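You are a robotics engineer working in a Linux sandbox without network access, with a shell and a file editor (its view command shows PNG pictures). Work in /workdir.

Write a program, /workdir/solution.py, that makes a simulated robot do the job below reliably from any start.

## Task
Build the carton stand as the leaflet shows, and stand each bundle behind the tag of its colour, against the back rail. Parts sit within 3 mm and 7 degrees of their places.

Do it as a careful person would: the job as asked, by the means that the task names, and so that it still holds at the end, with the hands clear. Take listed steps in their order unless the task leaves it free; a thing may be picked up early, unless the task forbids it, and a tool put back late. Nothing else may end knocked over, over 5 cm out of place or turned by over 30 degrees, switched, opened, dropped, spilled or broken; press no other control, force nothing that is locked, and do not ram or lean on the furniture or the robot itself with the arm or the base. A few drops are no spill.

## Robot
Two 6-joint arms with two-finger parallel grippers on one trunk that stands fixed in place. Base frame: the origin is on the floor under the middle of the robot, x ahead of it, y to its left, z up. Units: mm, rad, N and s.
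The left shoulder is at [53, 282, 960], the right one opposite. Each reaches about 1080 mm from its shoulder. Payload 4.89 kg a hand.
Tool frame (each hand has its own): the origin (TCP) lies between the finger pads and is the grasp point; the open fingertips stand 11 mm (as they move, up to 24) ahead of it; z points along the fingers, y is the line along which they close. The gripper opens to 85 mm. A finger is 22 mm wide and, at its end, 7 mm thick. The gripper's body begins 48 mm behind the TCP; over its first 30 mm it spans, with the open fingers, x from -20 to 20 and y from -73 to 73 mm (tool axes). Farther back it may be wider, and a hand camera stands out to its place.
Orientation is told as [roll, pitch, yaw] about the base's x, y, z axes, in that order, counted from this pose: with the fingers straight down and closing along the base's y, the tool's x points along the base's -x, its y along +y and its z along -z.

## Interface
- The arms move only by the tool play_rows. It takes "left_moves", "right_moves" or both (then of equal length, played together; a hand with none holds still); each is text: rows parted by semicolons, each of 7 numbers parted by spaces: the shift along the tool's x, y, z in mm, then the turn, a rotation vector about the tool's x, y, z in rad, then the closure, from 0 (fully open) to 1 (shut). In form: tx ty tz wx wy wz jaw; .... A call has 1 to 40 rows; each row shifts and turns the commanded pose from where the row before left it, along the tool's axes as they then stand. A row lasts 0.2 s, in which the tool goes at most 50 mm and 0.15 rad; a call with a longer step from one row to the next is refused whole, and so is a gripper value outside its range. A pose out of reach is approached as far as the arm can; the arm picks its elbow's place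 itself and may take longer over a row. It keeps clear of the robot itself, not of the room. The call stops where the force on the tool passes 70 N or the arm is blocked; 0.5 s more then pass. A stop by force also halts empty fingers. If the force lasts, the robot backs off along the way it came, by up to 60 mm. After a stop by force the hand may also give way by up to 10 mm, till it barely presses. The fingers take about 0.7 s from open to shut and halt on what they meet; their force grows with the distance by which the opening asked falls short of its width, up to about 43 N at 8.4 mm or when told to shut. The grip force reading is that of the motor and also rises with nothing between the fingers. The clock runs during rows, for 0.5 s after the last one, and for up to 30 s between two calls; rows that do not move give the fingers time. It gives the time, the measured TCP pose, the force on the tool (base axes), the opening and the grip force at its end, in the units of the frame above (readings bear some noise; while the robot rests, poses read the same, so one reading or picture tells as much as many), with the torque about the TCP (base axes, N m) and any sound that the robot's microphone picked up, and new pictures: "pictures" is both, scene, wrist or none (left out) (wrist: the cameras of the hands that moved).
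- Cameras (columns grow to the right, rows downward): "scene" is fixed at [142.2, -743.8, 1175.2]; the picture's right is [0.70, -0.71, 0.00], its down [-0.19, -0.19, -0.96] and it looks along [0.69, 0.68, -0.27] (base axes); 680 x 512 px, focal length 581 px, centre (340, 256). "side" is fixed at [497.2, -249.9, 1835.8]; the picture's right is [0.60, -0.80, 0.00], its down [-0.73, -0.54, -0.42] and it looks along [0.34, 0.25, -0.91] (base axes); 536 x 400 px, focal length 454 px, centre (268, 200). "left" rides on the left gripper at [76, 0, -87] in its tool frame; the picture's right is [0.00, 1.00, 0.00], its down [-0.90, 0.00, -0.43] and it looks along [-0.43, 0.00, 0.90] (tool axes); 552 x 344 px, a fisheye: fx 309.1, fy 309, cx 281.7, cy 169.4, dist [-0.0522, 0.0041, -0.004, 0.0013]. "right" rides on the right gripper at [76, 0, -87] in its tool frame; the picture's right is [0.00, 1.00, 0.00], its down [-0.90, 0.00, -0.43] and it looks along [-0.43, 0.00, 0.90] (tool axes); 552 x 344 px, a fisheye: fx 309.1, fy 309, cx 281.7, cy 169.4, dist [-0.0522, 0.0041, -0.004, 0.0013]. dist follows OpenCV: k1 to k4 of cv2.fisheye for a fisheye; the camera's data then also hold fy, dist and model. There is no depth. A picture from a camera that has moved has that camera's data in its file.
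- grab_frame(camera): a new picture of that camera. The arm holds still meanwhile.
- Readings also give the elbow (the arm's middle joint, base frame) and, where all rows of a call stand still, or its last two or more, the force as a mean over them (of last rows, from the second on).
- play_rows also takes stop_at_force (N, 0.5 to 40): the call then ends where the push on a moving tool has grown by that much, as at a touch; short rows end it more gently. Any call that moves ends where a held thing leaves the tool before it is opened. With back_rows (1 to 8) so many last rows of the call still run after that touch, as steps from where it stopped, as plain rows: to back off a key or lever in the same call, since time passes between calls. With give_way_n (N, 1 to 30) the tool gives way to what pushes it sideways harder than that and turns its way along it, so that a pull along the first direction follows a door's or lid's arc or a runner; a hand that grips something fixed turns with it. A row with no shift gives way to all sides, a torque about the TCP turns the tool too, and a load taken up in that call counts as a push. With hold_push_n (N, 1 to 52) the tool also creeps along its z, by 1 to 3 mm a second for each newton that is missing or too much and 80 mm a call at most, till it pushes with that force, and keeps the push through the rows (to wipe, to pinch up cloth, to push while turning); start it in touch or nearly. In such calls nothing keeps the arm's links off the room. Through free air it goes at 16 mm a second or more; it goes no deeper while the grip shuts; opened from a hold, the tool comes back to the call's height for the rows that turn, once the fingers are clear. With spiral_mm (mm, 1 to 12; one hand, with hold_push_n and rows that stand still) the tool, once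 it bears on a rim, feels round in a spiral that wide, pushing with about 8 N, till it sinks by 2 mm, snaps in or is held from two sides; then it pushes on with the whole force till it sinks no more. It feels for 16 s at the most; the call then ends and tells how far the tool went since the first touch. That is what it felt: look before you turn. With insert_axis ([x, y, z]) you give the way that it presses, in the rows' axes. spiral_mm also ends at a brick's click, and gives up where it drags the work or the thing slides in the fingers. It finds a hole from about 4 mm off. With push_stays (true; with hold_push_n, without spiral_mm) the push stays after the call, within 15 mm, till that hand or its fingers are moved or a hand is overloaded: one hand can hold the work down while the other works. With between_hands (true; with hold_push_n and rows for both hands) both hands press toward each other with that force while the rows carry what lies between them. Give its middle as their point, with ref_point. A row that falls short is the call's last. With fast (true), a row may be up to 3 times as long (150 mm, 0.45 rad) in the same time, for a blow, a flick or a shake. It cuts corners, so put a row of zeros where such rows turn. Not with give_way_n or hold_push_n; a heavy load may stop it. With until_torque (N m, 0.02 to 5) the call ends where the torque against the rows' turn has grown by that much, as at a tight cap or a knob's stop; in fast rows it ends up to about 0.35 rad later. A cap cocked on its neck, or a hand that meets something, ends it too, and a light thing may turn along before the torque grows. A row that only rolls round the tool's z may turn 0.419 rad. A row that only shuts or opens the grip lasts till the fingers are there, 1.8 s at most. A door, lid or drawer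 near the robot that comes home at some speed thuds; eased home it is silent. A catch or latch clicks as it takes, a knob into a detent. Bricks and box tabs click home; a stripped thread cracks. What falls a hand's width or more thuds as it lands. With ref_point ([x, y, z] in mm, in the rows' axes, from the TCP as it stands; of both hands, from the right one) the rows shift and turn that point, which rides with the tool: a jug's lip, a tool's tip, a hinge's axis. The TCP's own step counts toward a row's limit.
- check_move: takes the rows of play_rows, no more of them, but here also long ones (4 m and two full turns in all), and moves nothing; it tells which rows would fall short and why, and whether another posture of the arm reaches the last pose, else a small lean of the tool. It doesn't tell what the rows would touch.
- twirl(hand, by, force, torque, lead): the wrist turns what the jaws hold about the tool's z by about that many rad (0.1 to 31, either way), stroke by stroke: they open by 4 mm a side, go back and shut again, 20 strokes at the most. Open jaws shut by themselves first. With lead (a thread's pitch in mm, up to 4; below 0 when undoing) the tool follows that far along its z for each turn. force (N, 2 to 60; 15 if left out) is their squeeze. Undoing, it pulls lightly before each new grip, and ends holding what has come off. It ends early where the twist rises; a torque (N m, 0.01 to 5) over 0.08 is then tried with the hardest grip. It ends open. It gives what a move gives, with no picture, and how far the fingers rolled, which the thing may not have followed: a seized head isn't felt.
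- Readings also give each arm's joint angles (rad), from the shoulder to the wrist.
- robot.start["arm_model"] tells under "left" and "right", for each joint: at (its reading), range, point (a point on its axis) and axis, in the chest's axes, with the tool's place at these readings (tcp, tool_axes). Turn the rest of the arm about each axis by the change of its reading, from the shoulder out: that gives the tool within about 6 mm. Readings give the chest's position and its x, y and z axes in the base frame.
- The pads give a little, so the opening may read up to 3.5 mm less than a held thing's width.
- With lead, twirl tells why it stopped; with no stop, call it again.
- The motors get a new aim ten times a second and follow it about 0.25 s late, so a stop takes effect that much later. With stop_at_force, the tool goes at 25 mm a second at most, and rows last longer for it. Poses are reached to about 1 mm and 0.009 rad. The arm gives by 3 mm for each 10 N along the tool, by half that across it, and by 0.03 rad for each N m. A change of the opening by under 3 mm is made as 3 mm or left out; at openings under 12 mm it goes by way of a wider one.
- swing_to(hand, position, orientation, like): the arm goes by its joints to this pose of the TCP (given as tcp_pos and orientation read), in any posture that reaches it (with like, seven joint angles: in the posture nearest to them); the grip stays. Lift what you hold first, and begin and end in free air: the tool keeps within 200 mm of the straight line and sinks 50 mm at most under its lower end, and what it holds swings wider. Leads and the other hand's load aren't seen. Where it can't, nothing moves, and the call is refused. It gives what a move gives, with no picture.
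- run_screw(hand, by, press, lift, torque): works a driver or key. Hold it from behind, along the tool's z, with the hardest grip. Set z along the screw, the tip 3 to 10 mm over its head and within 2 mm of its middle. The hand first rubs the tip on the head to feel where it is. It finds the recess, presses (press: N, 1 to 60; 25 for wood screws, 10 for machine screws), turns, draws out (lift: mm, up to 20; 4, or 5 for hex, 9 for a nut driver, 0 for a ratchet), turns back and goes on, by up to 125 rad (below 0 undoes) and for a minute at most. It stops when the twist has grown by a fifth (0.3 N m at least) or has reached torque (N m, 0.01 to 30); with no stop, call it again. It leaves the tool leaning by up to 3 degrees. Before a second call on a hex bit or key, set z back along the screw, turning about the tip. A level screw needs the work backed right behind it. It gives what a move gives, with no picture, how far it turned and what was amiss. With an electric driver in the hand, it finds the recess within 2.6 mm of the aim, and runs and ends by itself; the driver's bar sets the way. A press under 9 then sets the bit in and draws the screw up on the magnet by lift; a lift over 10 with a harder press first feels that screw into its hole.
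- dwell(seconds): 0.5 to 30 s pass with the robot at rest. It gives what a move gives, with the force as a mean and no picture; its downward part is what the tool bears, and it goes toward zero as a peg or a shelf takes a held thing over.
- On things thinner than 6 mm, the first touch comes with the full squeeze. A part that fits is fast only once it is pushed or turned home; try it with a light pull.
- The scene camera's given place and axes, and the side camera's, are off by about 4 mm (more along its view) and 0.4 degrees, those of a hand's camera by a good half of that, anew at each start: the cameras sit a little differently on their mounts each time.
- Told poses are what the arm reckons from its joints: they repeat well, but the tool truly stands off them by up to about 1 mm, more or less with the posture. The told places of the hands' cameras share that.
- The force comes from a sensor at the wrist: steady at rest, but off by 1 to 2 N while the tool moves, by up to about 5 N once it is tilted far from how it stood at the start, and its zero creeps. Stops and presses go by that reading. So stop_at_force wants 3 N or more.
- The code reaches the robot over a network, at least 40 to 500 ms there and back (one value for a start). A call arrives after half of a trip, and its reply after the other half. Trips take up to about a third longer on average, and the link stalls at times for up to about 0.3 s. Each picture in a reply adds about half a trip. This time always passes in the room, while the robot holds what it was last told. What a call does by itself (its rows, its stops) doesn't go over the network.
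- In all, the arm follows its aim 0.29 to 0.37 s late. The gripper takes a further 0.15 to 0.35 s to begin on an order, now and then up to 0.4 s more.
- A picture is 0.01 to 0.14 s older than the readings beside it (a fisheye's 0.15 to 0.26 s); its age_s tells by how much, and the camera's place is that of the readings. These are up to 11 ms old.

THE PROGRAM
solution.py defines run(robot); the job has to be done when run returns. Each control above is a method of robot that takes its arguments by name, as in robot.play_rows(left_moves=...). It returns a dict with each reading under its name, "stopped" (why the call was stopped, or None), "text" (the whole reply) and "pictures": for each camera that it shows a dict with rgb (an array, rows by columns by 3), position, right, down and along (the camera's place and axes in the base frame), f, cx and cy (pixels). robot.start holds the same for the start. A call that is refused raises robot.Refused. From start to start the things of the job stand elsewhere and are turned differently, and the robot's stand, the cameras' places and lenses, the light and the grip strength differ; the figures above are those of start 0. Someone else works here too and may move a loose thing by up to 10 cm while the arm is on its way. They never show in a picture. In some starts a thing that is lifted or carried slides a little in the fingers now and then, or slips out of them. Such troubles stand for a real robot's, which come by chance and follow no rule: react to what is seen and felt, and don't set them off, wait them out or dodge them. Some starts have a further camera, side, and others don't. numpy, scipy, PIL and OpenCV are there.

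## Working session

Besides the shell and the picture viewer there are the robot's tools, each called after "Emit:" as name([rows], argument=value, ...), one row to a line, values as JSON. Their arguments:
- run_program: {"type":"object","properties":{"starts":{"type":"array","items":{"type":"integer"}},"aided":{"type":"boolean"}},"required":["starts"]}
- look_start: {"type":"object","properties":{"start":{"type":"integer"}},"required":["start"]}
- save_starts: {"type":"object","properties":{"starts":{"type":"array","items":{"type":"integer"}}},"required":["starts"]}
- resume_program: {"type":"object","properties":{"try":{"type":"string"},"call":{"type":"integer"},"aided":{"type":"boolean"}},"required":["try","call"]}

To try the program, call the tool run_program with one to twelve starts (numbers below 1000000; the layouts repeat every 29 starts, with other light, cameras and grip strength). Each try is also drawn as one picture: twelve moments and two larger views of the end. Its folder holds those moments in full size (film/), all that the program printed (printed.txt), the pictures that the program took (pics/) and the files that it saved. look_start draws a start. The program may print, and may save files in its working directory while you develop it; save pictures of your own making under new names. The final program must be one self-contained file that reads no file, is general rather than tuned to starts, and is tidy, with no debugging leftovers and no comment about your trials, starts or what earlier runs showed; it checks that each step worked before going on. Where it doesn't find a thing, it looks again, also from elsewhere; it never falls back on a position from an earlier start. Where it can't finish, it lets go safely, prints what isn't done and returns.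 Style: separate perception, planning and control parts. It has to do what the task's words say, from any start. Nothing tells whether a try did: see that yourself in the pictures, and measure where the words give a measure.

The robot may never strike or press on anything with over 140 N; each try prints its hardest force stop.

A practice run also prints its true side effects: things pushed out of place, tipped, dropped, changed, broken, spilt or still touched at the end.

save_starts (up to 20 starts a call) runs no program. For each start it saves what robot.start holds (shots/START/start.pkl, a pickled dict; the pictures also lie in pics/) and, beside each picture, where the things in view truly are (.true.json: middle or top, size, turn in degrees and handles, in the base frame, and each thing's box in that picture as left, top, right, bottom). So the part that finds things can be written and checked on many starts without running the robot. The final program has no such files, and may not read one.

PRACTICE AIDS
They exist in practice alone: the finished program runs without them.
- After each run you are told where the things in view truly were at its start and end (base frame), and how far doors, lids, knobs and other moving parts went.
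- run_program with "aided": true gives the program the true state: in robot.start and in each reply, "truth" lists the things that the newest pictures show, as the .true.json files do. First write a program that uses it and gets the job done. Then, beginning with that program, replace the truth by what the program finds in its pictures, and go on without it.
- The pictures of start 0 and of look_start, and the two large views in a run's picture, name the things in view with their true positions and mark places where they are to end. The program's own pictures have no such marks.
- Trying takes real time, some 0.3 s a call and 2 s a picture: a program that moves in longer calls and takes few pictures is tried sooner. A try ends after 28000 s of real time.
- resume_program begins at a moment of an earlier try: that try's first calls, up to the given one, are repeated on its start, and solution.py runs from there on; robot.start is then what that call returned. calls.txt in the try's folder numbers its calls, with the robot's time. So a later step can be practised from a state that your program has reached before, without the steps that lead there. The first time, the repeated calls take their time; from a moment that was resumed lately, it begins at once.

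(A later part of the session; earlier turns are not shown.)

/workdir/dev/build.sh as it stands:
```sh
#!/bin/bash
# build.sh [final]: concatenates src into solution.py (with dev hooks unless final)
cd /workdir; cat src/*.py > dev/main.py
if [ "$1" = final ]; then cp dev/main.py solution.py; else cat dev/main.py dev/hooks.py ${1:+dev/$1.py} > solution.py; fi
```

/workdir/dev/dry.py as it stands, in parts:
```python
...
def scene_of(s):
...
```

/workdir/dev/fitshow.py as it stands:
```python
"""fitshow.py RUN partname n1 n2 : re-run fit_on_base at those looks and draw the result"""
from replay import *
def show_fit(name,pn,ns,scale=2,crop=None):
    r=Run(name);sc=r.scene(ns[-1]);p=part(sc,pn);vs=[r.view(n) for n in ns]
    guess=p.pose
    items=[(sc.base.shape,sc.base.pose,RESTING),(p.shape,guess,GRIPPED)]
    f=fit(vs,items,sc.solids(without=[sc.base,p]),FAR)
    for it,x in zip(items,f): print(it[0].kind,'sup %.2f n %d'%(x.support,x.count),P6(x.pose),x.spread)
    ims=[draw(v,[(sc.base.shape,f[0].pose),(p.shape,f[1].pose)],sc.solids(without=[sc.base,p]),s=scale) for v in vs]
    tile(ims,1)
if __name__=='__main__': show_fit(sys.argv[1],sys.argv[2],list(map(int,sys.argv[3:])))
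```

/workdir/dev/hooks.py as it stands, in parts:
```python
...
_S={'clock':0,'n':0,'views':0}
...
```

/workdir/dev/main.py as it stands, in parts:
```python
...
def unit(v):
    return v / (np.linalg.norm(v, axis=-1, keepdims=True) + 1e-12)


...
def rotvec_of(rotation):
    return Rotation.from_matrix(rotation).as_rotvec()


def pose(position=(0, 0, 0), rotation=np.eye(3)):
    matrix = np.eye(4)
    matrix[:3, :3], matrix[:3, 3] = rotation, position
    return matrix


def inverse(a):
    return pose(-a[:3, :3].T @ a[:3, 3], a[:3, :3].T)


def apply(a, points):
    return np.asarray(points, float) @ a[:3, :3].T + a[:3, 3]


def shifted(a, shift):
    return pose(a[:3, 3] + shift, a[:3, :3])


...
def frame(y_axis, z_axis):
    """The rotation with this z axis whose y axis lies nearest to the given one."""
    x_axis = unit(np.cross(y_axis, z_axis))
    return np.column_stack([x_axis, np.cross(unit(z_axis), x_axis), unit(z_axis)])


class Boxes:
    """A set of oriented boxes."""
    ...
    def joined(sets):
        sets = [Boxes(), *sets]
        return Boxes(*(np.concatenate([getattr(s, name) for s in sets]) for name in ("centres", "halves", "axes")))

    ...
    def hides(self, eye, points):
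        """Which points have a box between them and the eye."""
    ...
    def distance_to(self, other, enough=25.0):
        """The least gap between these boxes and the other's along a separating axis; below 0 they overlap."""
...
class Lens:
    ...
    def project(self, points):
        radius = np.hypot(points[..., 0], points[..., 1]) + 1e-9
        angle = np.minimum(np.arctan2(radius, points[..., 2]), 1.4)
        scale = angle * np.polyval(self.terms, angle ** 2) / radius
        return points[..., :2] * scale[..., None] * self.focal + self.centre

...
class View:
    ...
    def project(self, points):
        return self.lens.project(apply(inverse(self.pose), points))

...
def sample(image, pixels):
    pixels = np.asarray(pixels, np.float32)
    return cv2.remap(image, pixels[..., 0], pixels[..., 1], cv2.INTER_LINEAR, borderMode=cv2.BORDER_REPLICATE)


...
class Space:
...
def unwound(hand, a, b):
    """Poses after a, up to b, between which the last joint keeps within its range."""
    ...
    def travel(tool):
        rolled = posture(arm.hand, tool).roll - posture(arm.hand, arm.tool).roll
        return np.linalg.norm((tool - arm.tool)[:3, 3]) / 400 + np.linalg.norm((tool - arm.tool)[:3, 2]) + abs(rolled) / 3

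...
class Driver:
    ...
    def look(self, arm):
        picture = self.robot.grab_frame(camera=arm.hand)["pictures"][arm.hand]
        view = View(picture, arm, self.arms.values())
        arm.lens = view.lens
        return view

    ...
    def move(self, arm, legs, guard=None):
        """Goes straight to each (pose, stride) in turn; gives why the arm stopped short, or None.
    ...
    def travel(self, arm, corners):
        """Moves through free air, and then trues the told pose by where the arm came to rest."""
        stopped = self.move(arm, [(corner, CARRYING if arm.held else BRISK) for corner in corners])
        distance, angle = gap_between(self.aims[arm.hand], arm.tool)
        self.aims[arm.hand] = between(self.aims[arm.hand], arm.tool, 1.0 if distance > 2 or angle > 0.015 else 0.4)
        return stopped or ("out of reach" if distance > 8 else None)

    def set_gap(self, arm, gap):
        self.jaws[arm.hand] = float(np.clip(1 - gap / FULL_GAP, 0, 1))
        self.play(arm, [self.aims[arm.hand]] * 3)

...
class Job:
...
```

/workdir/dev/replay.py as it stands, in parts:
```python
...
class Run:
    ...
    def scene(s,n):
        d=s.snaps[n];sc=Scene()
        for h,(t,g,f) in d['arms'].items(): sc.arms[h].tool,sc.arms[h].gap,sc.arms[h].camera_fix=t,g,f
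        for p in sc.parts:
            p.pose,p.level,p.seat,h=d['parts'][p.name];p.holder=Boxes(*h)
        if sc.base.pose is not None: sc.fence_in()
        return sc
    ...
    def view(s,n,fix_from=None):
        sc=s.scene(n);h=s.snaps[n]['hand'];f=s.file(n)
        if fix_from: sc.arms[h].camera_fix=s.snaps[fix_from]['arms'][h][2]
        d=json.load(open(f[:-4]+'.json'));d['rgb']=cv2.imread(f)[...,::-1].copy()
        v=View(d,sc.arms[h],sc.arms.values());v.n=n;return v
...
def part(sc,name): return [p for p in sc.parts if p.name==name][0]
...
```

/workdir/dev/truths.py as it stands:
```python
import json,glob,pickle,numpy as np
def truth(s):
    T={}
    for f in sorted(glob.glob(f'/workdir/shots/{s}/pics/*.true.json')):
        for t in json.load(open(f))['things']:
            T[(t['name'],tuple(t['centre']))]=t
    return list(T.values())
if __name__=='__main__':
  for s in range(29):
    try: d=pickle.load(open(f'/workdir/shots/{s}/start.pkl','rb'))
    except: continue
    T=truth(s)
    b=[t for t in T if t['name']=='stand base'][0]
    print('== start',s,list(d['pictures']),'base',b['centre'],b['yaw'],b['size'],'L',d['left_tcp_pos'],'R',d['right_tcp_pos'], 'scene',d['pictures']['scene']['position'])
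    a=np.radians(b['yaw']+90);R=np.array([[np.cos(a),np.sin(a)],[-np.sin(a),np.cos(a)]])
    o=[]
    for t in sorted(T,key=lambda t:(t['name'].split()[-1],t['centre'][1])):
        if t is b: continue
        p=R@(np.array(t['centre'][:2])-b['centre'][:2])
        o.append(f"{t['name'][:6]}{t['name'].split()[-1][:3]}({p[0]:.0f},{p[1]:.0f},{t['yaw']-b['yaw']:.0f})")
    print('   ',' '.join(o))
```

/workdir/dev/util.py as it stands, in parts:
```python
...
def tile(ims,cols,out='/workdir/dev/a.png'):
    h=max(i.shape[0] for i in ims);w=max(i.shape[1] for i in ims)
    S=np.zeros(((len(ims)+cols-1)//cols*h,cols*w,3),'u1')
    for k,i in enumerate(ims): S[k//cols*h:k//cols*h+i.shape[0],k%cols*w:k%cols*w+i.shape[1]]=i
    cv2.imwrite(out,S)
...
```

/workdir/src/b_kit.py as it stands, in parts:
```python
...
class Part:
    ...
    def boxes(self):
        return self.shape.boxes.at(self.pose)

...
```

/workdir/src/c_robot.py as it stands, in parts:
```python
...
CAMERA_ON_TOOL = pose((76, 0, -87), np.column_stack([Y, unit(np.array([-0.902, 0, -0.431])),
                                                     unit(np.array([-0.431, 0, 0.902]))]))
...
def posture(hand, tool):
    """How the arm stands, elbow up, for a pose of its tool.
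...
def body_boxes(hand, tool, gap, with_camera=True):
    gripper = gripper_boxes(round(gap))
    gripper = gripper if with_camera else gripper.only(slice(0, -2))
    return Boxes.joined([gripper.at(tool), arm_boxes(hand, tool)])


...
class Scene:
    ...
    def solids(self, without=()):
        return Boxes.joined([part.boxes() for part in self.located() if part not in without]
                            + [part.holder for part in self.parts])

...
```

View /workdir/dev/a.png

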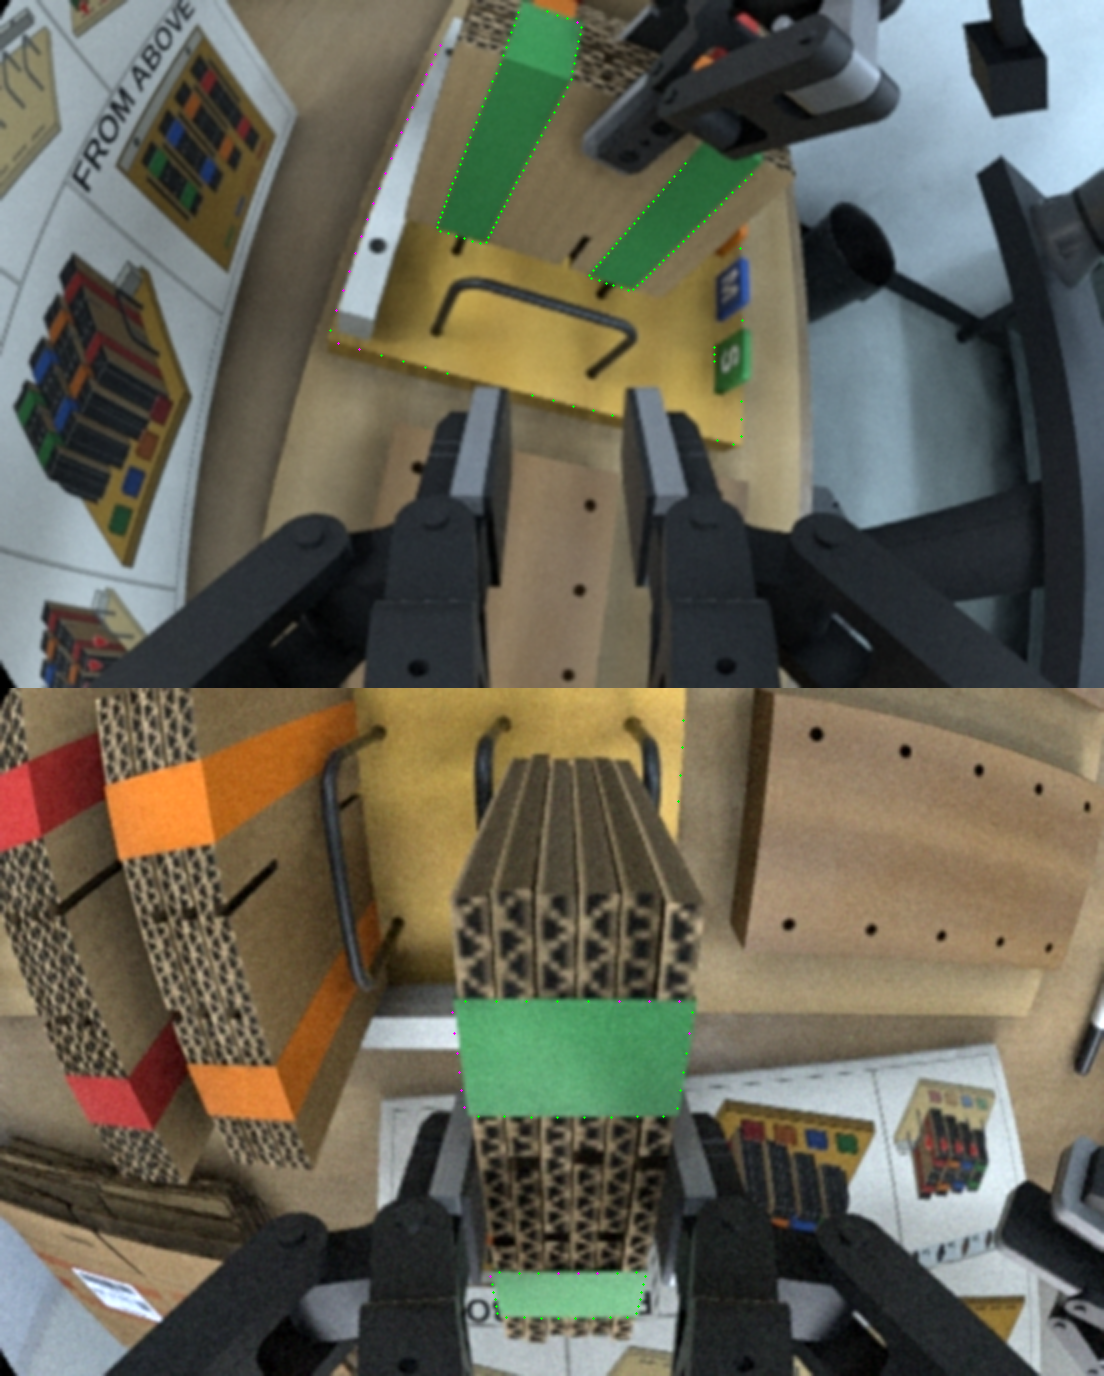

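```bash
cd /workdir; sed -n '/PUT  back rail/,/TROUBLE/p' runs/011_start4/printed.txt | cut -c1-200; sed -n '/PUT  hoop 5/,/TROUBLE/p' runs/011_start3/printed.txt | cut -c1-200 | head -20; sed -n '/LOST in play/,/SEAT red tag/p' runs/011_start2/printed.txt | grep -E "fit tag|PART red tag|PLAN|PUT|TROUBLE|stop_at" | cut -c1-200; cd dev; python fitshow.py 011_start4 "back rail" 171 172
```

```text
[167   357s] PUT  back rail     right cost 24.1 site [  0. -65.  21.] w17 tilt 20 roll   93/  92 str 588/809 room 5.3/5.3 open 28/28 lean 12 cpu 16
[168   361s]    play left 17  at [ 499.7  335.4 1039. ] err [-0.3  -0.6  -0.02 -0.11  0.11  0.  ] F [ 0.2 -0.2 -0.3] gap 23.9 0.0  
[169   366s]    play right 21  at [1000.5 -148.3  848. ] err [ 0.53  0.34 -0.17 -0.05 -0.11  0.18] F [ 0.3  0.1 -0.8] gap 17.9 28.4  
[170   372s]    play left 19  at [984.8 -24.8 917.4] err [ 0.37  0.49 -0.94  0.08  0.32  0.16] F [-1.2  0.6 -0.9] gap 23.9 0.0  
[172   372s]    fit base yellow [171, 172] sup 0.98 n 42 moved [0.27 0.56 0.31 0.01 0.   0.02] sd [0.71 0.6  0.69 0.23 0.3  0.22]
[172   372s]    fit rail grey [171, 172] sup 0.70 n 129 moved [-1.94  0.33  0.48 -0.26  3.5   0.03] sd [0.56 0.51 0.76 0.23 0.65 0.16]
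[173   374s]    play right 6 {'stop_at_force': 8} at [1000.  -148.5  844. ] err [-0.19  0.02  0.8  -0.11 -0.13  0.05] F [ 1.  -0.4  0. ] gap 17.9 28.1  
[174   377s]    play right 9 {'stop_at_force': 6} at [ 999.8 -148.4  833. ] err [-0.39  0.12  5.6  -0.12 -0.03  0.09] F [ 0.5 -0.6  0.9] gap 17.9 28.0 stopped in row 9 (right hand): the force on the t
[175   378s]    play right 4  at [ 999.9 -148.5  847. ] err [-0.29  0.02 -0.4  -0.12 -0.03  0.09] F [ 1.1 -0.4 -0.4] gap 17.9 28.0  
[177   378s]    fit base yellow [176, 177] sup 1.00 n 36 moved [-0.21 -0.29  0.14  0.02  0.03 -0.03] sd [0.84 0.56 0.67 0.27 0.29 0.23]
[177   378s]    fit rail grey [176, 177] sup 0.70 n 128 moved [ 0.33 -0.38  0.26  0.12  0.14 -0.05] sd [0.55 0.5  0.67 0.22 0.63 0.16]
[178   380s]    play right 4 {'stop_at_force': 8} at [1000.  -148.5  841.9] err [ 0.36 -0.06 -0.1  -0.02  0.08  0.07] F [ 0.6  0.3 -0.1] gap 17.9 27.6  
[179   383s]    play right 9 {'stop_at_force': 6} at [ 999.9 -148.7  832.7] err [ 0.26 -0.26  5.37 -0.02  0.08  0.12] F [ 0.8 -0.2  1.2] gap 17.9 28.0 stopped in row 9 (right hand): the force on the t
[180   387s]    play right 3 {'hold_push_n': 10, 'spiral_mm': 4, 'insert_axis': [-0.32593446373469487, -0.27033705060323865, 0.9059164445030892]} at [ 998.4 -147.6  824.4] err [-1.5   1.1  -8.3   0.15
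[181   389s]    play right 3  at [ 998.4 -147.6  824.5] err [0.  0.  0.1 0.  0.  0. ] F [ 1.  -0.2 -0.2] gap 29.3 0.1  
[182   391s]    play right 8  at [ 989.  -164.4  870.5] err [0.17 0.27 0.09 0.   0.   0.  ] F [ 1.  -0.3 -0.5] gap 29.3 0.1  
[184   391s]    fit base yellow [183, 184] sup 1.00 n 24 moved [ 0.16  0.09 -0.05  0.   -0.04  0.09] sd [1.05 0.54 0.65 0.26 0.3  0.21]
[184   391s]    fit rail grey [183, 184] sup 0.99 n 119 moved [ 0.76  0.72  0.11  0.01 -0.08 -0.02] sd [0.75 0.49 0.72 0.25 1.2  0.2 ]
[184   391s] TROUBLE the back rail was not seen in its place
[ 41    91s] PUT  hoop 5        left  cost  3.9 site [ 1.  1. 83.] w 6 tilt 20 roll  -11/ -29 str 630/778 room 6.6/6.6 open 24/24 lean 0 cpu 9
[ 42    94s]    play left 13  at [ 823.2 -134.4  885.1] err [ 0.94  0.66 -0.4  -0.   -0.   -0.1 ] F [ 0.2  0.1 -0.2] gap 6.0 39.1  
[ 43   100s]    play right 20  at [ 827.5 -265.6  916.8] err [ 0.35 -0.41  0.4   0.03 -0.12 -0.13] F [-1.2  0.5  0.9] gap 85.2 0.1  
[ 45   100s]    fit base yellow [44, 45] sup 1.00 n 218 moved [0.42 0.5  0.08 0.11 0.1  0.02] sd [0.48 0.48 0.45 0.13 0.13 0.09]
[ 45   100s]    fit hoop dark [44, 45] sup 0.91 n 140 moved [ 0.21 -0.39  1.14 -0.37  0.32 -1.22] sd [0.53 0.5  0.62 0.15 0.36 0.23]
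[ 46   101s]    play left 4 {'stop_at_force': 8} at [ 822.9 -134.7  881.2] err [ 0.74  0.37  0.9  -0.09 -0.12  0.17] F [-0.3 -0.2  0.3] gap 6.0 39.2  
[ 47   104s]    play left 16 {'stop_at_force': 6} at [ 823.5 -135.   872. ] err [ 1.34  0.07 19.82 -0.1   0.16 -0.23] F [ 0.3 -1.6 -0.8] gap 6.0 39.6 stopped in row 9 (left hand): the force on the too
[ 48   105s]    play left 4  at [ 822.  -134.7  884. ] err [-0.16  0.37 -0.18  0.18 -0.23  0.27] F [ 0.2 -1.1 -1.2] gap 6.0 39.1  
[ 50   105s]    fit base yellow [49, 50] sup 1.00 n 217 moved [ 0.21  0.13  0.12  0.12  0.11 -0.01] sd [0.48 0.48 0.45 0.13 0.13 0.1 ]
[ 50   105s]    fit hoop dark [49, 50] sup 0.62 n 139 moved [-0.19 -0.94  0.24 -0.42  0.26 -0.37] sd [0.54 0.55 0.71 0.17 0.37 0.4 ]
[ 50   105s] TROUBLE the hoop 5 was not seen over the base
[ 58   124s] PUT  hoop 5        left  cost  5.1 site [ 0.  0. 82.] w 6 tilt 20 roll  -31/ -31 str 783/780 room 5.0/5.0 open 17/17 lean 0 cpu 11
[ 59   125s]    play left 2  at [ 822.  -134.7  884. ] err [-0.54  0.72 -0.18  0.18 -0.23  0.25] F [ 0.1 -0.8 -1.1] gap 6.0 39.5  
[ 60   131s]    play right 20  at [ 827.3 -265.5  916.5] err [ 0.5  -0.78 -0.14  0.09 -0.16 -0.06] F [-0.7  0.7  0.5] gap 85.2 0.1  
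[ 62   131s]    fit base yellow [61, 62] sup 1.00 n 218 moved [-0.24  0.41  0.21  0.11  0.11 -0.03] sd [0.48 0.48 0.45 0.13 0.13 0.1 ]
[ 62   131s]    fit hoop dark [61, 62] sup 0.92 n 140 moved [-0.29 -0.36 -0.08 -0.1   0.25 -0.01] sd [0.54 0.49 0.64 0.15 0.38 0.22]
[ 63   132s]    play left 4 {'stop_at_force': 8} at [ 822.2 -134.8  878.5] err [-0.13  0.24 -0.5  -0.04 -0.09  0.27] F [-0.2 -1.  -1.5] gap 6.0 39.5  
[ 64   134s]    play left 15 {'stop_at_force': 6} at [ 822.  -134.8  874.7] err [-0.33  0.24 22.5  -0.04 -0.14  0.27] F [ 0.4 -0.8  1.3] gap 6.0 39.3 stopped in row 6 (left hand): the force on the too
[ 65   136s]    play left 3  at [ 822.5 -135.3  883.7] err [ 0.17 -0.26 -0.5  -0.04 -0.03  0.33] F [-0.2 -1.  -1.6] gap 6.0 39.7  
[ 67   136s]    fit base yellow [66, 67] sup 1.00 n 215 moved [0.2  0.05 0.2  0.12 0.12 0.01] sd [0.48 0.48 0.45 0.13 0.13 0.1 ]
[255   545s]    fit tag red [245, 253, 251, 255] sup 1.00 n 112 moved [ 2.03  2.43  0.44  0.05  0.13 -1.15] sd [0.56 0.59 0.82 0.33 0.33 0.86]
[255   545s] PART red tag [738.41 213.12 763.43   0.     0.    -1.15]
[255   545s] PLAN red tag       left  cost  3.3 site [ 0. -0. 41.] w 6 tilt 10 roll   89/  60 str 593/765 room 9.0/8.3 open 24/24 lean 0 cpu 24
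[258   552s]    fit tag red [258] sup 1.00 n 58 moved [ 0.41  0.27 -0.1  -0.01  0.02  0.34] sd [0.5  0.73 0.49 0.17 0.16 0.38]
[259   556s]    play left 12 {'stop_at_force': 6} at [739.1 216.4 817.4] err [ 0.24  0.71 -0.07  0.26 -0.17  0.14] F [-0.6 -0.2 -0.2] gap 24.0 0.1  
[261   561s] PUT  red tag       left  cost  3.0 site [ 0.  1. 41.] w 5 tilt 10 roll   88/  60 str 598/765 room 8.4/8.4 open 23/23 lean 0 cpu 24
[265   573s]    fit tag red [264, 265] sup 0.94 n 82 moved [ 0.1  -0.71 -1.3   0.07 -0.26  0.69] sd [0.54 0.61 0.63 0.7  0.37 1.01]
[266   575s]    play left 4 {'stop_at_force': 8} at [ 742.7 -161.3  849.1] err [ 0.39  0.73 -0.3   0.23 -0.14 -0.03] F [-0.7  0.  -0.8] gap 5.9 34.5  
[267   580s]    play left 19 {'stop_at_force': 6} at [ 743.5 -161.9  815.6] err [ 1.19  0.13  1.65  0.12 -0.14 -0.03] F [-0.8  0.7  2.3] gap 5.9 34.3  
[271   584s]    fit tag red [270, 271] sup 0.98 n 89 moved [ 0.39  0.24 -2.19  0.29  0.75 -0.71] sd [0.76 1.05 0.81 1.41 0.67 0.46]
[271   584s] TROUBLE the red tag was not seen in its place
[285   611s]    fit tag red [285, 283, 281, 275] sup 0.75 n 160 moved [-0.93  0.64 -0.19 -0.01 -0.02 -0.02] sd [0.41 0.43 0.47 0.17 0.17 0.59]
[285   611s]    fit tag red [285, 283, 281, 275] sup 0.86 n 160 moved [-1.58  1.13 -0.36 -0.    0.05 -0.45] sd [0.52 0.53 0.76 0.34 0.33 0.95]
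[285   611s] PART red tag [ 741.84 -164.43  763.43   -0.      0.     -0.56]
[285   611s] PLAN red tag       right cost  3.1 site [ 0.  0. 41.] w 6 tilt  0 roll  -79/ -80 str 624/623 room 9.0/9.0 open 24/24 lean 0 cpu 26
[288   617s]    fit tag red [288] sup 0.85 n 54 moved [ 0.11 -0.1  -0.01  0.    0.02 -0.26] sd [0.5  0.77 0.5  0.17 0.17 0.43]
[289   620s]    play right 12 {'stop_at_force': 6} at [ 741.6 -164.5  818.2] err [-0.36  0.03  0.52 -0.12 -0.23 -0.08] F [-0.4  0.3  0. ] gap 23.2 0.0  
[291   625s] PUT  red tag       right cost  3.0 site [-0.  0. 42.] w 5 tilt  0 roll  -79/ -80 str 628/622 room 8.6/8.6 open 23/23 lean 0 cpu 26
[295   632s]    fit tag red [294, 295] sup 0.94 n 90 moved [-0.29 -0.58 -0.67  0.27 -0.42  0.69] sd [0.56 0.61 0.94 0.79 0.3  1.16]
[296   634s]    play right 4 {'stop_at_force': 8} at [ 742.4 -163.9  851.3] err [-0.26  0.17  0.    0.12  0.15 -0.05] F [-0.2  0.3  0.3] gap 5.9 34.7  
[297   639s]    play right 19 {'stop_at_force': 6} at [ 742.7 -164.1  818.4] err [ 0.04 -0.03  2.97  0.12  0.15 -0.05] F [-0.8 -0.4  0.4] gap 5.9 34.1 stopped in row 19 (right hand): the force on the 
[301   643s]    fit tag red [300, 301] sup 0.96 n 83 moved [ 0.32 -0.38 -0.04  0.57 -0.18 -1.05] sd [0.79 1.38 0.8  1.9  0.75 0.52]
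base sup 0.98 n 42 [893.28 -81.35 781.34   0.01   0.     1.24] [0.71 0.6  0.69 0.   0.01 0.  ]
rail sup 0.70 n 129 [1004.02  -79.17  815.79   -0.12   -8.72    1.41] [0.56 0.51 0.76 0.   0.01 0.  ]
```

View /workdir/dev/a.png

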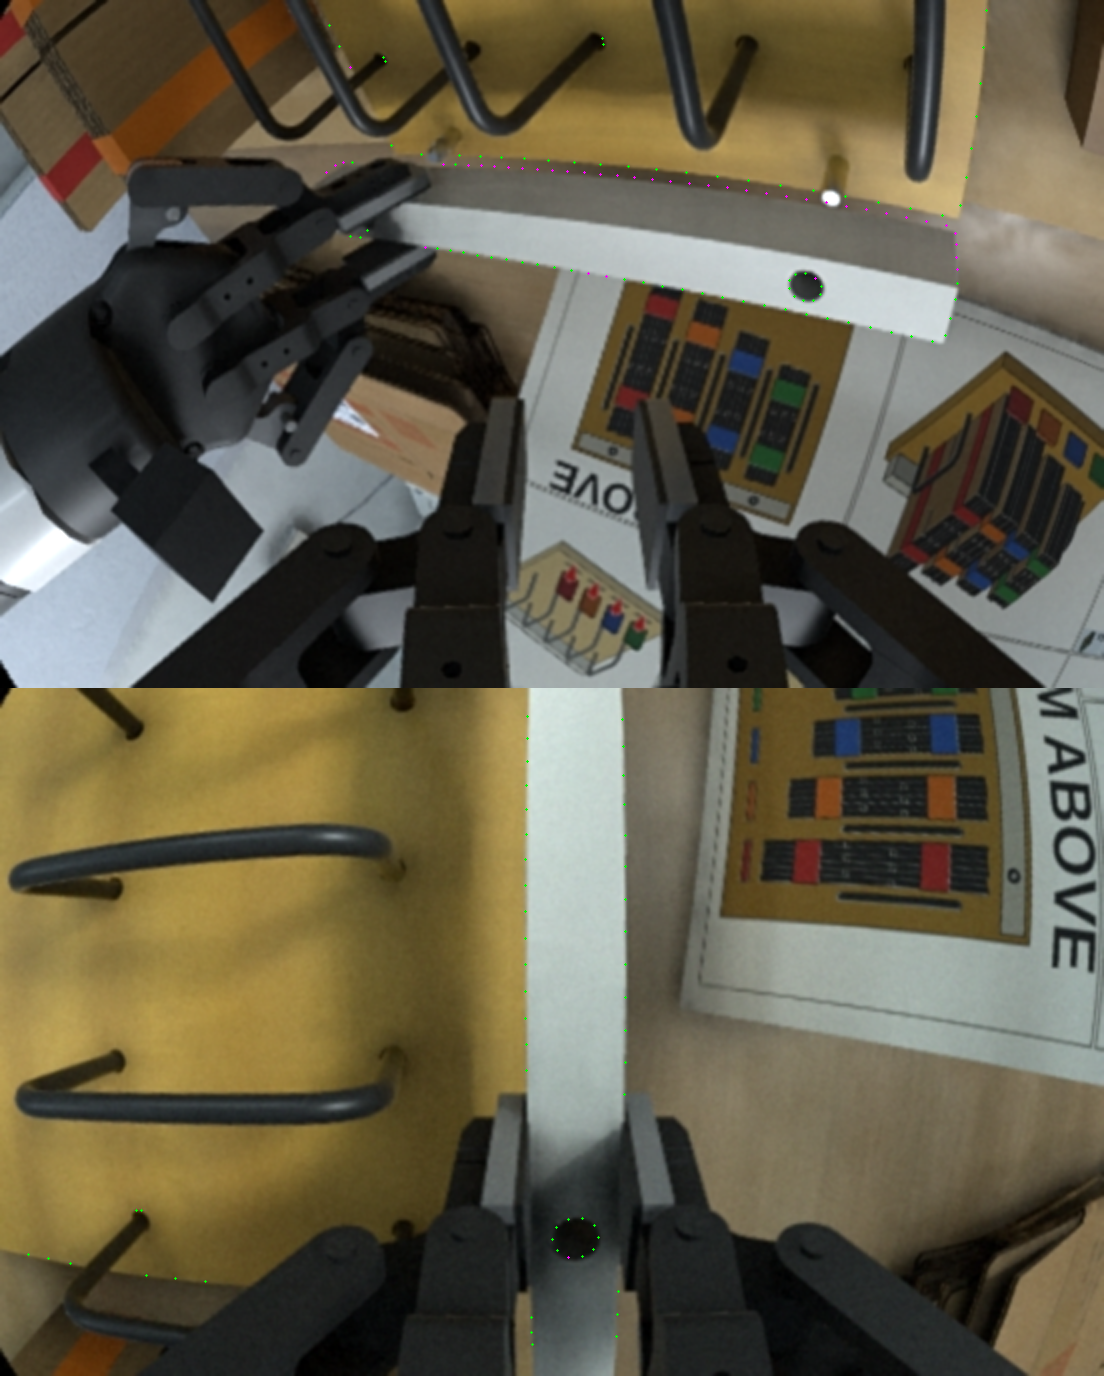

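```bash
cd /workdir/dev; export OMP_NUM_THREADS=1; cat > t1.py <<'E'
from replay import *
ims=[]
for name in ('011_start1','011_start5'):
    r=Run(name)
    for side in (1,-1):
      for col in ('green','red'):
        best=[]
        for n in sorted(r.snaps):
            sc=r.scene(n);p=part(sc,col+' tag')
            if p.pose is None: continue
            h=r.snaps[n]['hand'];cam=sc.arms[h].tool@CAMERA_ON_TOOL
            c=apply(p.pose,[0,0,35]);d=cam[:3,3]-c
            q=apply(inverse(cam),c)
            if q[2]<0.8*np.linalg.norm(q) or Boxes.joined([sc.solids(without=[p])]+[a.boxes(with_camera=a.hand!=h) for a in sc.arms.values()]).hides(cam[:3,3],c[None])[0]: continue
            best.append((side*p.pose[:3,0]@d/np.linalg.norm(d)**2,n))
        n=max(best)[1];v=r.view(n);p=part(r.scene(n),col+' tag')
        ys,zs=np.meshgrid(np.arange(25,-25,-.25),np.arange(58,-8,-.25))
        P=apply(p.pose,np.stack([np.full_like(ys,3*side),-side*ys,zs],-1))
        im=np.clip(sample(v.rgb,v.project(P))*1.2,0,255).astype('u1')[...,::-1].copy()
        cv2.putText(im,'%s %d'%('back' if side>0 else 'front',n),(2,14),0,.5,(0,255,255),1);ims.append(im)
tile(ims,4)
E
python t1.py
```

```text
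(no output)
```

View /workdir/dev/a.png

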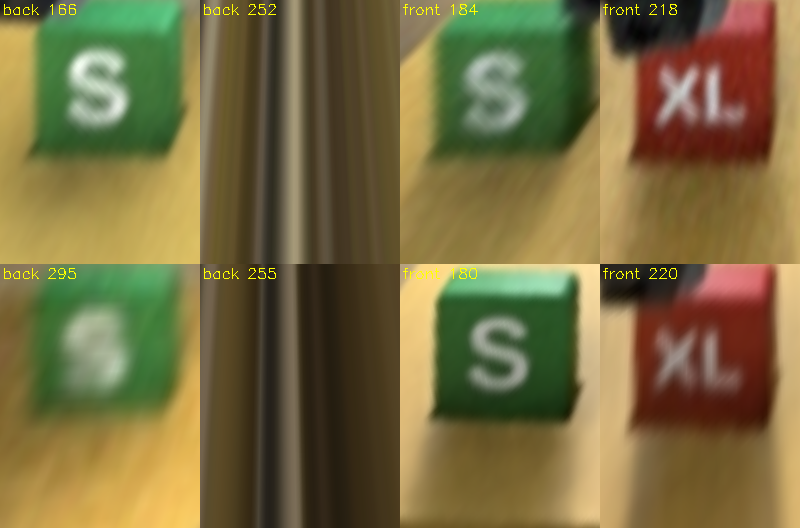

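```bash
cd /workdir/dev; export OMP_NUM_THREADS=1; cat dry.py | head -30; cat > t2.py <<'E'
from replay import *
from dry import scene_of
import re
for s in range(6):
    tr=scene_of(s);r=Run(f'011_start{s}')
    n=min(n for n in r.snaps if all(p[0] is not None for p in r.snaps[n]['parts'].values()))
    sc=r.scene(n);out=[]
    for p in sc.parts:
        d=min(np.linalg.norm(p.pose[:3,3]-q.pose[:3,3]) for q in tr.parts if q.kind==p.kind and q.shape.tint==p.shape.tint)
        out.append(round(d,1))
    print(s,n,out)
E
python t2.py; cat /workdir/shots/0/pics/000_scene.true.json | head -c 2500
```

```text
from util import *
from truths import truth
def scene_of(s):
    sc=Scene();T=truth(s)
    d=pickle.load(open(f'/workdir/shots/{s}/start.pkl','rb'))
    for h,a in sc.arms.items():
        a.tool=pose(d[h+'_tcp_pos'],FINGERS_DOWN);a.lens=Lens(d['pictures'][h])
    hs=list(sc.hoops)
    for t in T:
        n=t['name'];yaw=(t['yaw']+90)*DEG;c=t['centre']
        if n=='stand base': sc.base.level=758;sc.set_base(pose((c[0],c[1],780),turn(yaw*Z)));continue
        if n=='wire hoop':p=hs.pop(0)
        elif n=='back rail':p=sc.rail
        elif 'size tag' in n:p=[q for q in sc.tags if q.shape.tint==n.split()[0]][0]
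        elif 'bundle' in n:p=[q for q in sc.bundles if q.shape.tint==n.split('-')[0]][0]
        else: continue
        note_resting(sc,p,pose((c[0],c[1],t['foot_top_z'][0]),turn(yaw*Z)),t['foot_top_z'][0])
    sc.fence_in()
    return sc
def desc(sc,pl):
    if pl is None: return 'NONE'
    t=pl.part.pose@inverse(pl.grip.in_hand);u=sc.base.pose@pl.place@inverse(pl.grip.in_hand)
    site=apply(inverse(pl.grip.in_hand),[0,0,fingertip(pl.grip.width)-PAD_DEPTH])
    return '%-13s %-5s cost %4.1f site %s w%2d tilt %2.0f roll %4.0f/%4.0f str %3.0f/%3.0f room %.1f/%.1f open %d/%d lean %.0f turn %.0f'%(pl.part.name,pl.hand,pl.cost,np.round(site),pl.grip.width,np.arccos(-t[2,2])/DEG,posture(pl.hand,t).roll/DEG,posture(pl.hand,u).roll/DEG,posture(pl.hand,t).stretch,posture(pl.hand,u).stretch,(pl.pick or pl.put).room,pl.put.room,(pl.pick or pl.put).opening,pl.put.opening,np.arccos(min(1,pl.place[2,2]))/DEG,gap_between(pl.part.pose,sc.base.pose@pl.place)[1]/DEG)
def seat(sc,p,place):
    p.seat=min(p.places,key=lambda q:sum(gap_between(q,place)));sc.set_base(sc.base.pose)
if __name__=='__main__':
  for s in map(int,sys.argv[1:]):
    sc=scene_of(s);print('==',s,P6(sc.base.pose))
    mid=np.mean([h.pose[:3,3] for h in sc.hoops],0)
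0 39 [np.float64(1.2), np.float64(0.7), np.float64(0.8), np.float64(0.8), np.float64(0.9), np.float64(0.8), np.float64(1.2), np.float64(0.8), np.float64(1.8), np.float64(1.1), np.float64(1.0), np.float64(0.9), np.float64(0.8), np.float64(1.1), np.float64(0.9)]
1 39 [np.float64(0.9), np.float64(1.3), np.float64(1.3), np.float64(1.2), np.float64(1.1), np.float64(1.2), np.float64(0.8), np.float64(1.3), np.float64(1.4), np.float64(1.0), np.float64(1.2), np.float64(1.1), np.float64(1.2), np.float64(1.0), np.float64(1.1)]
2 39 [np.float64(1.8), np.float64(1.6), np.float64(1.6), np.float64(1.6), np.float64(1.6), np.float64(1.6), np.float64(2.3), np.float64(2.1), np.float64(2.0), np.float64(1.9), np.float64(1.7), np.float64(1.7), np.float64(2.0), np.float64(1.6), np.float64(1.6)]
3 38 [np.float64(0.4), np.float64(1.3), np.float64(1.7), np.float64(1.3), np.float64(1.4), np.float64(1.2), np.float64(0.3), np.float64(0.8), np.float64(1.1), np.float64(0.2), np.float64(0.3), np.float64(1.0), np.float64(0.3), np.float64(0.4), np.float64(0.4)]
4 39 [np.float64(1.2), np.float64(1.5), np.float64(1.1), np.float64(1.2), np.float64(1.1), np.float64(1.2), np.float64(1.1), np.float64(1.1), np.float64(1.3), np.float64(1.2), np.float64(1.1), np.float64(1.3), np.float64(1.3), np.float64(1.0), np.float64(1.1)]
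5 38 [np.float64(0.7), np.float64(0.7), np.float64(0.8), np.float64(0.8), np.float64(0.9), np.float64(0.8), np.float64(0.7), np.float64(0.8), np.float64(0.9), np.float64(0.7), np.float64(0.7), np.float64(0.9), np.float64(0.7), np.float64(0.8), np.float64(0.8)]
{"time_s": 0.0, "things": [{"name": "stand base", "centre": [898.0, -81.0, 778.0], "size": [250.0, 250.0, 40.0], "yaw": -88.0, "tilt": 0, "foot_top_z": [758.0, 798.0], "box": [275, 285, 415, 373]}, {"name": "wire hoop", "centre": [905.0, 279.0, 805.0], "size": [6.0, 98.0, 86.0], "yaw": -88.0, "tilt": 0, "foot_top_z": [762.0, 848.0], "box": [236, 245, 271, 278]}, {"name": "wire hoop", "centre": [907.0, 234.0, 805.0], "size": [6.0, 98.0, 86.0], "yaw": -88.0, "tilt": 0, "foot_top_z": [762.0, 848.0], "box": [249, 249, 284, 282]}, {"name": "wire hoop", "centre": [909.0, 189.0, 805.0], "size": [6.0, 98.0, 86.0], "yaw": -88.0, "tilt": 0, "foot_top_z": [762.0, 848.0], "box": [263, 252, 298, 287]}, {"name": "wire hoop", "centre": [910.0, 144.0, 805.0], "size": [6.0, 98.0, 86.0], "yaw": -88.0, "tilt": 0, "foot_top_z": [762.0, 848.0], "box": [277, 256, 312, 291]}, {"name": "wire hoop", "centre": [912.0, 99.0, 805.0], "size": [6.0, 98.0, 86.0], "yaw": -88.0, "tilt": 0, "foot_top_z": [762.0, 848.0], "box": [293, 260, 327, 296]}, {"name": "back rail", "centre": [733.0, -87.0, 772.0], "size": [240.0, 18.0, 28.0], "yaw": -88.0, "tilt": 0, "foot_top_z": [758.0, 786.0], "box": [256, 323, 367, 383]}, {"name": "green size tag", "centre": [780.0, 152.0, 787.0], "size": [34.0, 6.0, 50.0], "yaw": -88.0, "tilt": 0, "foot_top_z": [762.0, 812.0], "box": [236, 287, 250, 308]}, {"name": "green-banded bundle", "centre": [897.0, -323.0, 808.0], "size": [34.0, 125.0, 100.0], "yaw": -88.0, "tilt": 0, "foot_top_z": [758.0, 858.0], "box": [456, 299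, 513, 389]}, {"name": "blue size tag", "centre": [775.0, 280.0, 787.0], "size": [34.0, 6.0, 50.0], "yaw": -88.0, "tilt": 0, "foot_top_z": [762.0, 812.0], "box": [199, 274, 211, 294]}, {"name": "blue-banded bundle", "centre": [901.0, -455.0, 813.0], "size": [34.0, 145.0, 110.0], "yaw": -88.0, "tilt": 0, "foot_top_z": [758.0, 868.0], "box": [537, 312, 609, 424]}, {"name": "orange size tag", "centre": [782.0, 88.0, 787.0], "size": [34.0, 6.0, 50.0], "yaw": -88.0, "tilt": 0, "foot_top_z": [762.0, 812.0], "box": [257, 294, 272, 316]}, {"name": "orange-banded bundle", "centre": [894.0, -257.0, 819.0], "size": [34.0, 165.0, 122.0], "yaw": -88.0, "tilt": 0, "foot_top_z": [758.0, 880.0], "box": [413, 275, 489, 379]}, {"name": "red size tag", "centre": [778.0, 216.0, 787.0], "size": [34.0, 6.0, 50.0], "yaw": -88.0, "tilt": 0, "foot_top_z": [762.0, 812.0], "box": [217, 280, 230, 301]}, {"name": "red-banded bundle", "centre": [899.0, -389.0, 826.0], "size":
```

```bash
cd /workdir; cat > dev/x_pass.py <<'E'

def run(robot):
    job=Job(robot);sc=job.scene;d=job.driver;L,R=sc.arms['left'],sc.arms['right']
    d.set_gap(L,6);d.set_gap(R,24)
    c=np.array([650,0,1000.])
    def tool(p,pointing,axis): return pose(p-13*pointing,frame(axis,pointing))
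    def rows(arm,b):
        s=inverse(d.aims[arm.hand])@b
        return " ".join(f"{n:.5f}" for n in (*s[:3,3],*rotvec_of(s[:3,:3]),d.jaws[arm.hand]))
    pl=unit(np.array([0,-1,-1.]));pr=unit(np.array([0,1,-1.]))
    # part: z axis = -pr ; left pinches low on the part, closing along x ; right comes along pr closing along pl
    for name,off,gapL in (('hoop',np.array([-45,0,0])+58*pr,6),('tag',34*pr-9*pl,34)):
        d.set_gap(L,gapL)
        tl=min((tool(c+off,pl,s*X) for s in (1,-1)),key=lambda t:-(t@CAMERA_ON_TOOL)[:3,3]@pr)
        tr=min((tool(c,pr,s*pl) for s in (1,-1)),key=lambda t:abs(posture('right',t).roll))
        print(name,'model distance',body_boxes('left',tl,gapL).distance_to(body_boxes('right',tr,24),100),posture('left',tl)[:3],posture('right',tr)[:3])
        d.travel(R,unwound('right',R.tool,shifted(tr,-120*pr)));d.travel(L,unwound('left',L.tool,tl))
        r=robot.check_move(right_moves=rows(R,tr));print(r['text'])
        for back in (60,40,20,10,0):
            d.move(R,[(shifted(tr,-back*pr),5)],guard=6)
            print('  back',back,'model distance',L.boxes().distance_to(R.boxes(),100), _S['last']['text'][-200:].replace('\n',' | '))
        d.look(L);d.look(R)
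        d.move(R,[(shifted(tr,-120*pr),20)])
E
dev/build.sh x_pass; sed -n 170,180p runs/011_start0/calls.txt | cut -c1-200
```

```text
170 387.5 s play_rows
171 387.6 s grab_frame
172 391.0 s play_rows
173 393.0 s play_rows
174 395.5 s play_rows
175 399.8 s play_rows
176 404.9 s play_rows
177 407.0 s play_rows
178 412.0 s play_rows
179 412.3 s grab_frame
180 415.3 s play_rows
```

Emit:
run_program(starts=[0])

```text
start 0: the program ran to its end; ended at 46 s after 26 calls; force stops 0; side effects: none; picture: runs/012_start0/film.png
truly, at the start (base frame, mm): stand base middle [898.0, -81.0, 778.0], turned -88.0 degrees; wire hoop middle [905.0, 279.0, 805.0], turned -88.0 degrees; wire hoop middle [907.0, 234.0, 805.0], turned -88.0 degrees; wire hoop middle [909.0, 189.0, 805.0], turned -88.0 degrees; wire hoop middle [910.0, 144.0, 805.0], turned -88.0 degrees; wire hoop middle [912.0, 99.0, 805.0], turned -88.0 degrees; back rail middle [733.0, -87.0, 772.0], turned -88.0 degrees; green size tag middle [780.0, 152.0, 787.0], turned -88.0 degrees; green-banded bundle middle [897.0, -323.0, 808.0], turned -88.0 degrees; blue size tag middle [775.0, 280.0, 787.0], turned -88.0 degrees; blue-banded bundle middle [901.0, -455.0, 813.0], turned -88.0 degrees; orange size tag middle [782.0, 88.0, 787.0], turned -88.0 degrees; orange-banded bundle middle [894.0, -257.0, 819.0], turned -88.0 degrees; red size tag middle [778.0, 216.0, 787.0], turned -88.0 degrees; red-banded bundle middle [899.0, -389.0, 826.0], turned -88.0 degrees; tag holder middle [779.0, 184.0, 767.0], turned -88.0 degrees
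truly, at the end (base frame, mm): stand base middle [898.0, -81.0, 778.0], turned -88.0 degrees; wire hoop middle [905.0, 279.0, 805.0], turned -88.0 degrees; wire hoop middle [907.0, 234.0, 805.0], turned -88.0 degrees; wire hoop middle [909.0, 189.0, 805.0], turned -88.0 degrees; wire hoop middle [910.0, 144.0, 805.0], turned -88.0 degrees; wire hoop middle [912.0, 99.0, 805.0], turned -88.0 degrees; back rail middle [733.0, -87.0, 772.0], turned -88.0 degrees; green size tag middle [780.0, 152.0, 787.0], turned -88.0 degrees; green-banded bundle middle [897.0, -323.0, 808.0], turned -88.0 degrees; blue size tag middle [775.0, 280.0, 787.0], turned -88.0 degrees; blue-banded bundle middle [901.0, -455.0, 813.0], turned -88.0 degrees; orange size tag middle [782.0, 88.0, 787.0], turned -88.0 degrees; orange-banded bundle middle [894.0, -257.0, 819.0], turned -88.0 degrees; red size tag middle [778.0, 216.0, 787.0], turned -88.0 degrees; red-banded bundle middle [899.0, -389.0, 826.0], turned -88.0 degrees; tag holder middle [779.0, 184.0, 767.0], turned -88.0 degrees
p.float64(0.7176109789990994), np.float64(0.24348458607965787))
[ 15    30s]    play right 2  at [ 650.5  -93.5 1094.5] err [ 0.5   0.55  0.45 -0.02  0.11 -0.06] F [-1.1 -0.6 -0.8] gap 23.5 0.1  
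[ 16    32s]    play left 5  at [650.1  39.5 991.3] err [ 0.1  -0.1  -0.21  0.19  0.08  0.02] F [-1.   0.1 -0.6] gap 34.3 0.0  
every row is in reach
[ 17    36s]    play right 13 {'stop_at_force': 6} at [ 650.4  -51.6 1051.9] err [ 0.4   0.02  0.28 -0.02  0.   -0.06] F [-0.5 -1.1  0.3] gap 23.5 0.1  
  back 60 model distance 63.88715808353914  | right_elbow: [203.7, -398.0, 1359.1] | right joints allow a turn about the tool's z of: [2.793, -3.142] | chest position: [0.0, 0.1, 960.0] | chest axes: [[1.0, 0.0, 0.0], [0.0, 1.0, 0.0], [0.0, 0.0, 1.0]]
[ 18    38s]    play right 5 {'stop_at_force': 6} at [ 650.1  -37.3 1037.7] err [ 0.1   0.18  0.22 -0.02  0.   -0.  ] F [-0.9 -0.8  0.1] gap 23.5 0.0  
  back 40 model distance 43.71635286186944  | right_elbow: [213.0, -393.1, 1356.0] | right joints allow a turn about the tool's z of: [2.793, -3.142] | chest position: [0.0, 0.1, 960.0] | chest axes: [[1.0, 0.0, 0.0], [0.0, 1.0, 0.0], [0.0, 0.0, 1.0]]
[ 19    40s]    play right 5 {'stop_at_force': 6} at [ 650.3  -23.3 1023.3] err [ 0.3   0.03 -0.03 -0.02  0.11 -0.06] F [-0.5 -1.3  0.8] gap 23.5 0.0  
  back 20 model distance 28.09662314409815  | right_elbow: [223.0, -388.1, 1350.8] | right joints allow a turn about the tool's z of: [2.793, -3.142] | chest position: [0.0, 0.1, 960.0] | chest axes: [[1.0, 0.0, 0.0], [0.0, 1.0, 0.0], [0.0, 0.0, 1.0]]
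[ 20    41s]    play right 3 {'stop_at_force': 6} at [ 650.3  -16.2 1016.7] err [ 0.3   0.06  0.44 -0.02  0.11 -0.06] F [-0.7 -1.1  0.4] gap 23.5 0.0  
  back 10 model distance 20.878662884184042  | right_elbow: [228.1, -385.2, 1349.0] | right joints allow a turn about the tool's z of: [2.793, -3.142] | chest position: [0.0, 0.1, 960.0] | chest axes: [[1.0, 0.0, 0.0], [0.0, 1.0, 0.0], [0.0, 0.0, 1.0]]
[ 21    43s]    play right 3 {'stop_at_force': 6} at [ 650.4   -9.3 1009.4] err [ 0.4  -0.11  0.21 -0.02  0.11 -0.06] F [-0.6 -1.4 -0.1] gap 23.5 0.0  
  back 0 model distance 12.368331242395218  | right_elbow: [233.0, -382.0, 1346.0] | right joints allow a turn about the tool's z of: [2.793, -3.316] | chest position: [0.0, 0.1, 960.0] | chest axes: [[1.0, 0.0, 0.0], [0.0, 1.0, 0.0], [0.0, 0.0, 1.0]]
[ 24    46s]    play right 9  at [ 650.1  -94.1 1094.4] err [ 0.1  -0.05  0.35 -0.02  0.11 -0.06] F [-0.2 -0.9 -0.1] gap 23.5 0.1
```

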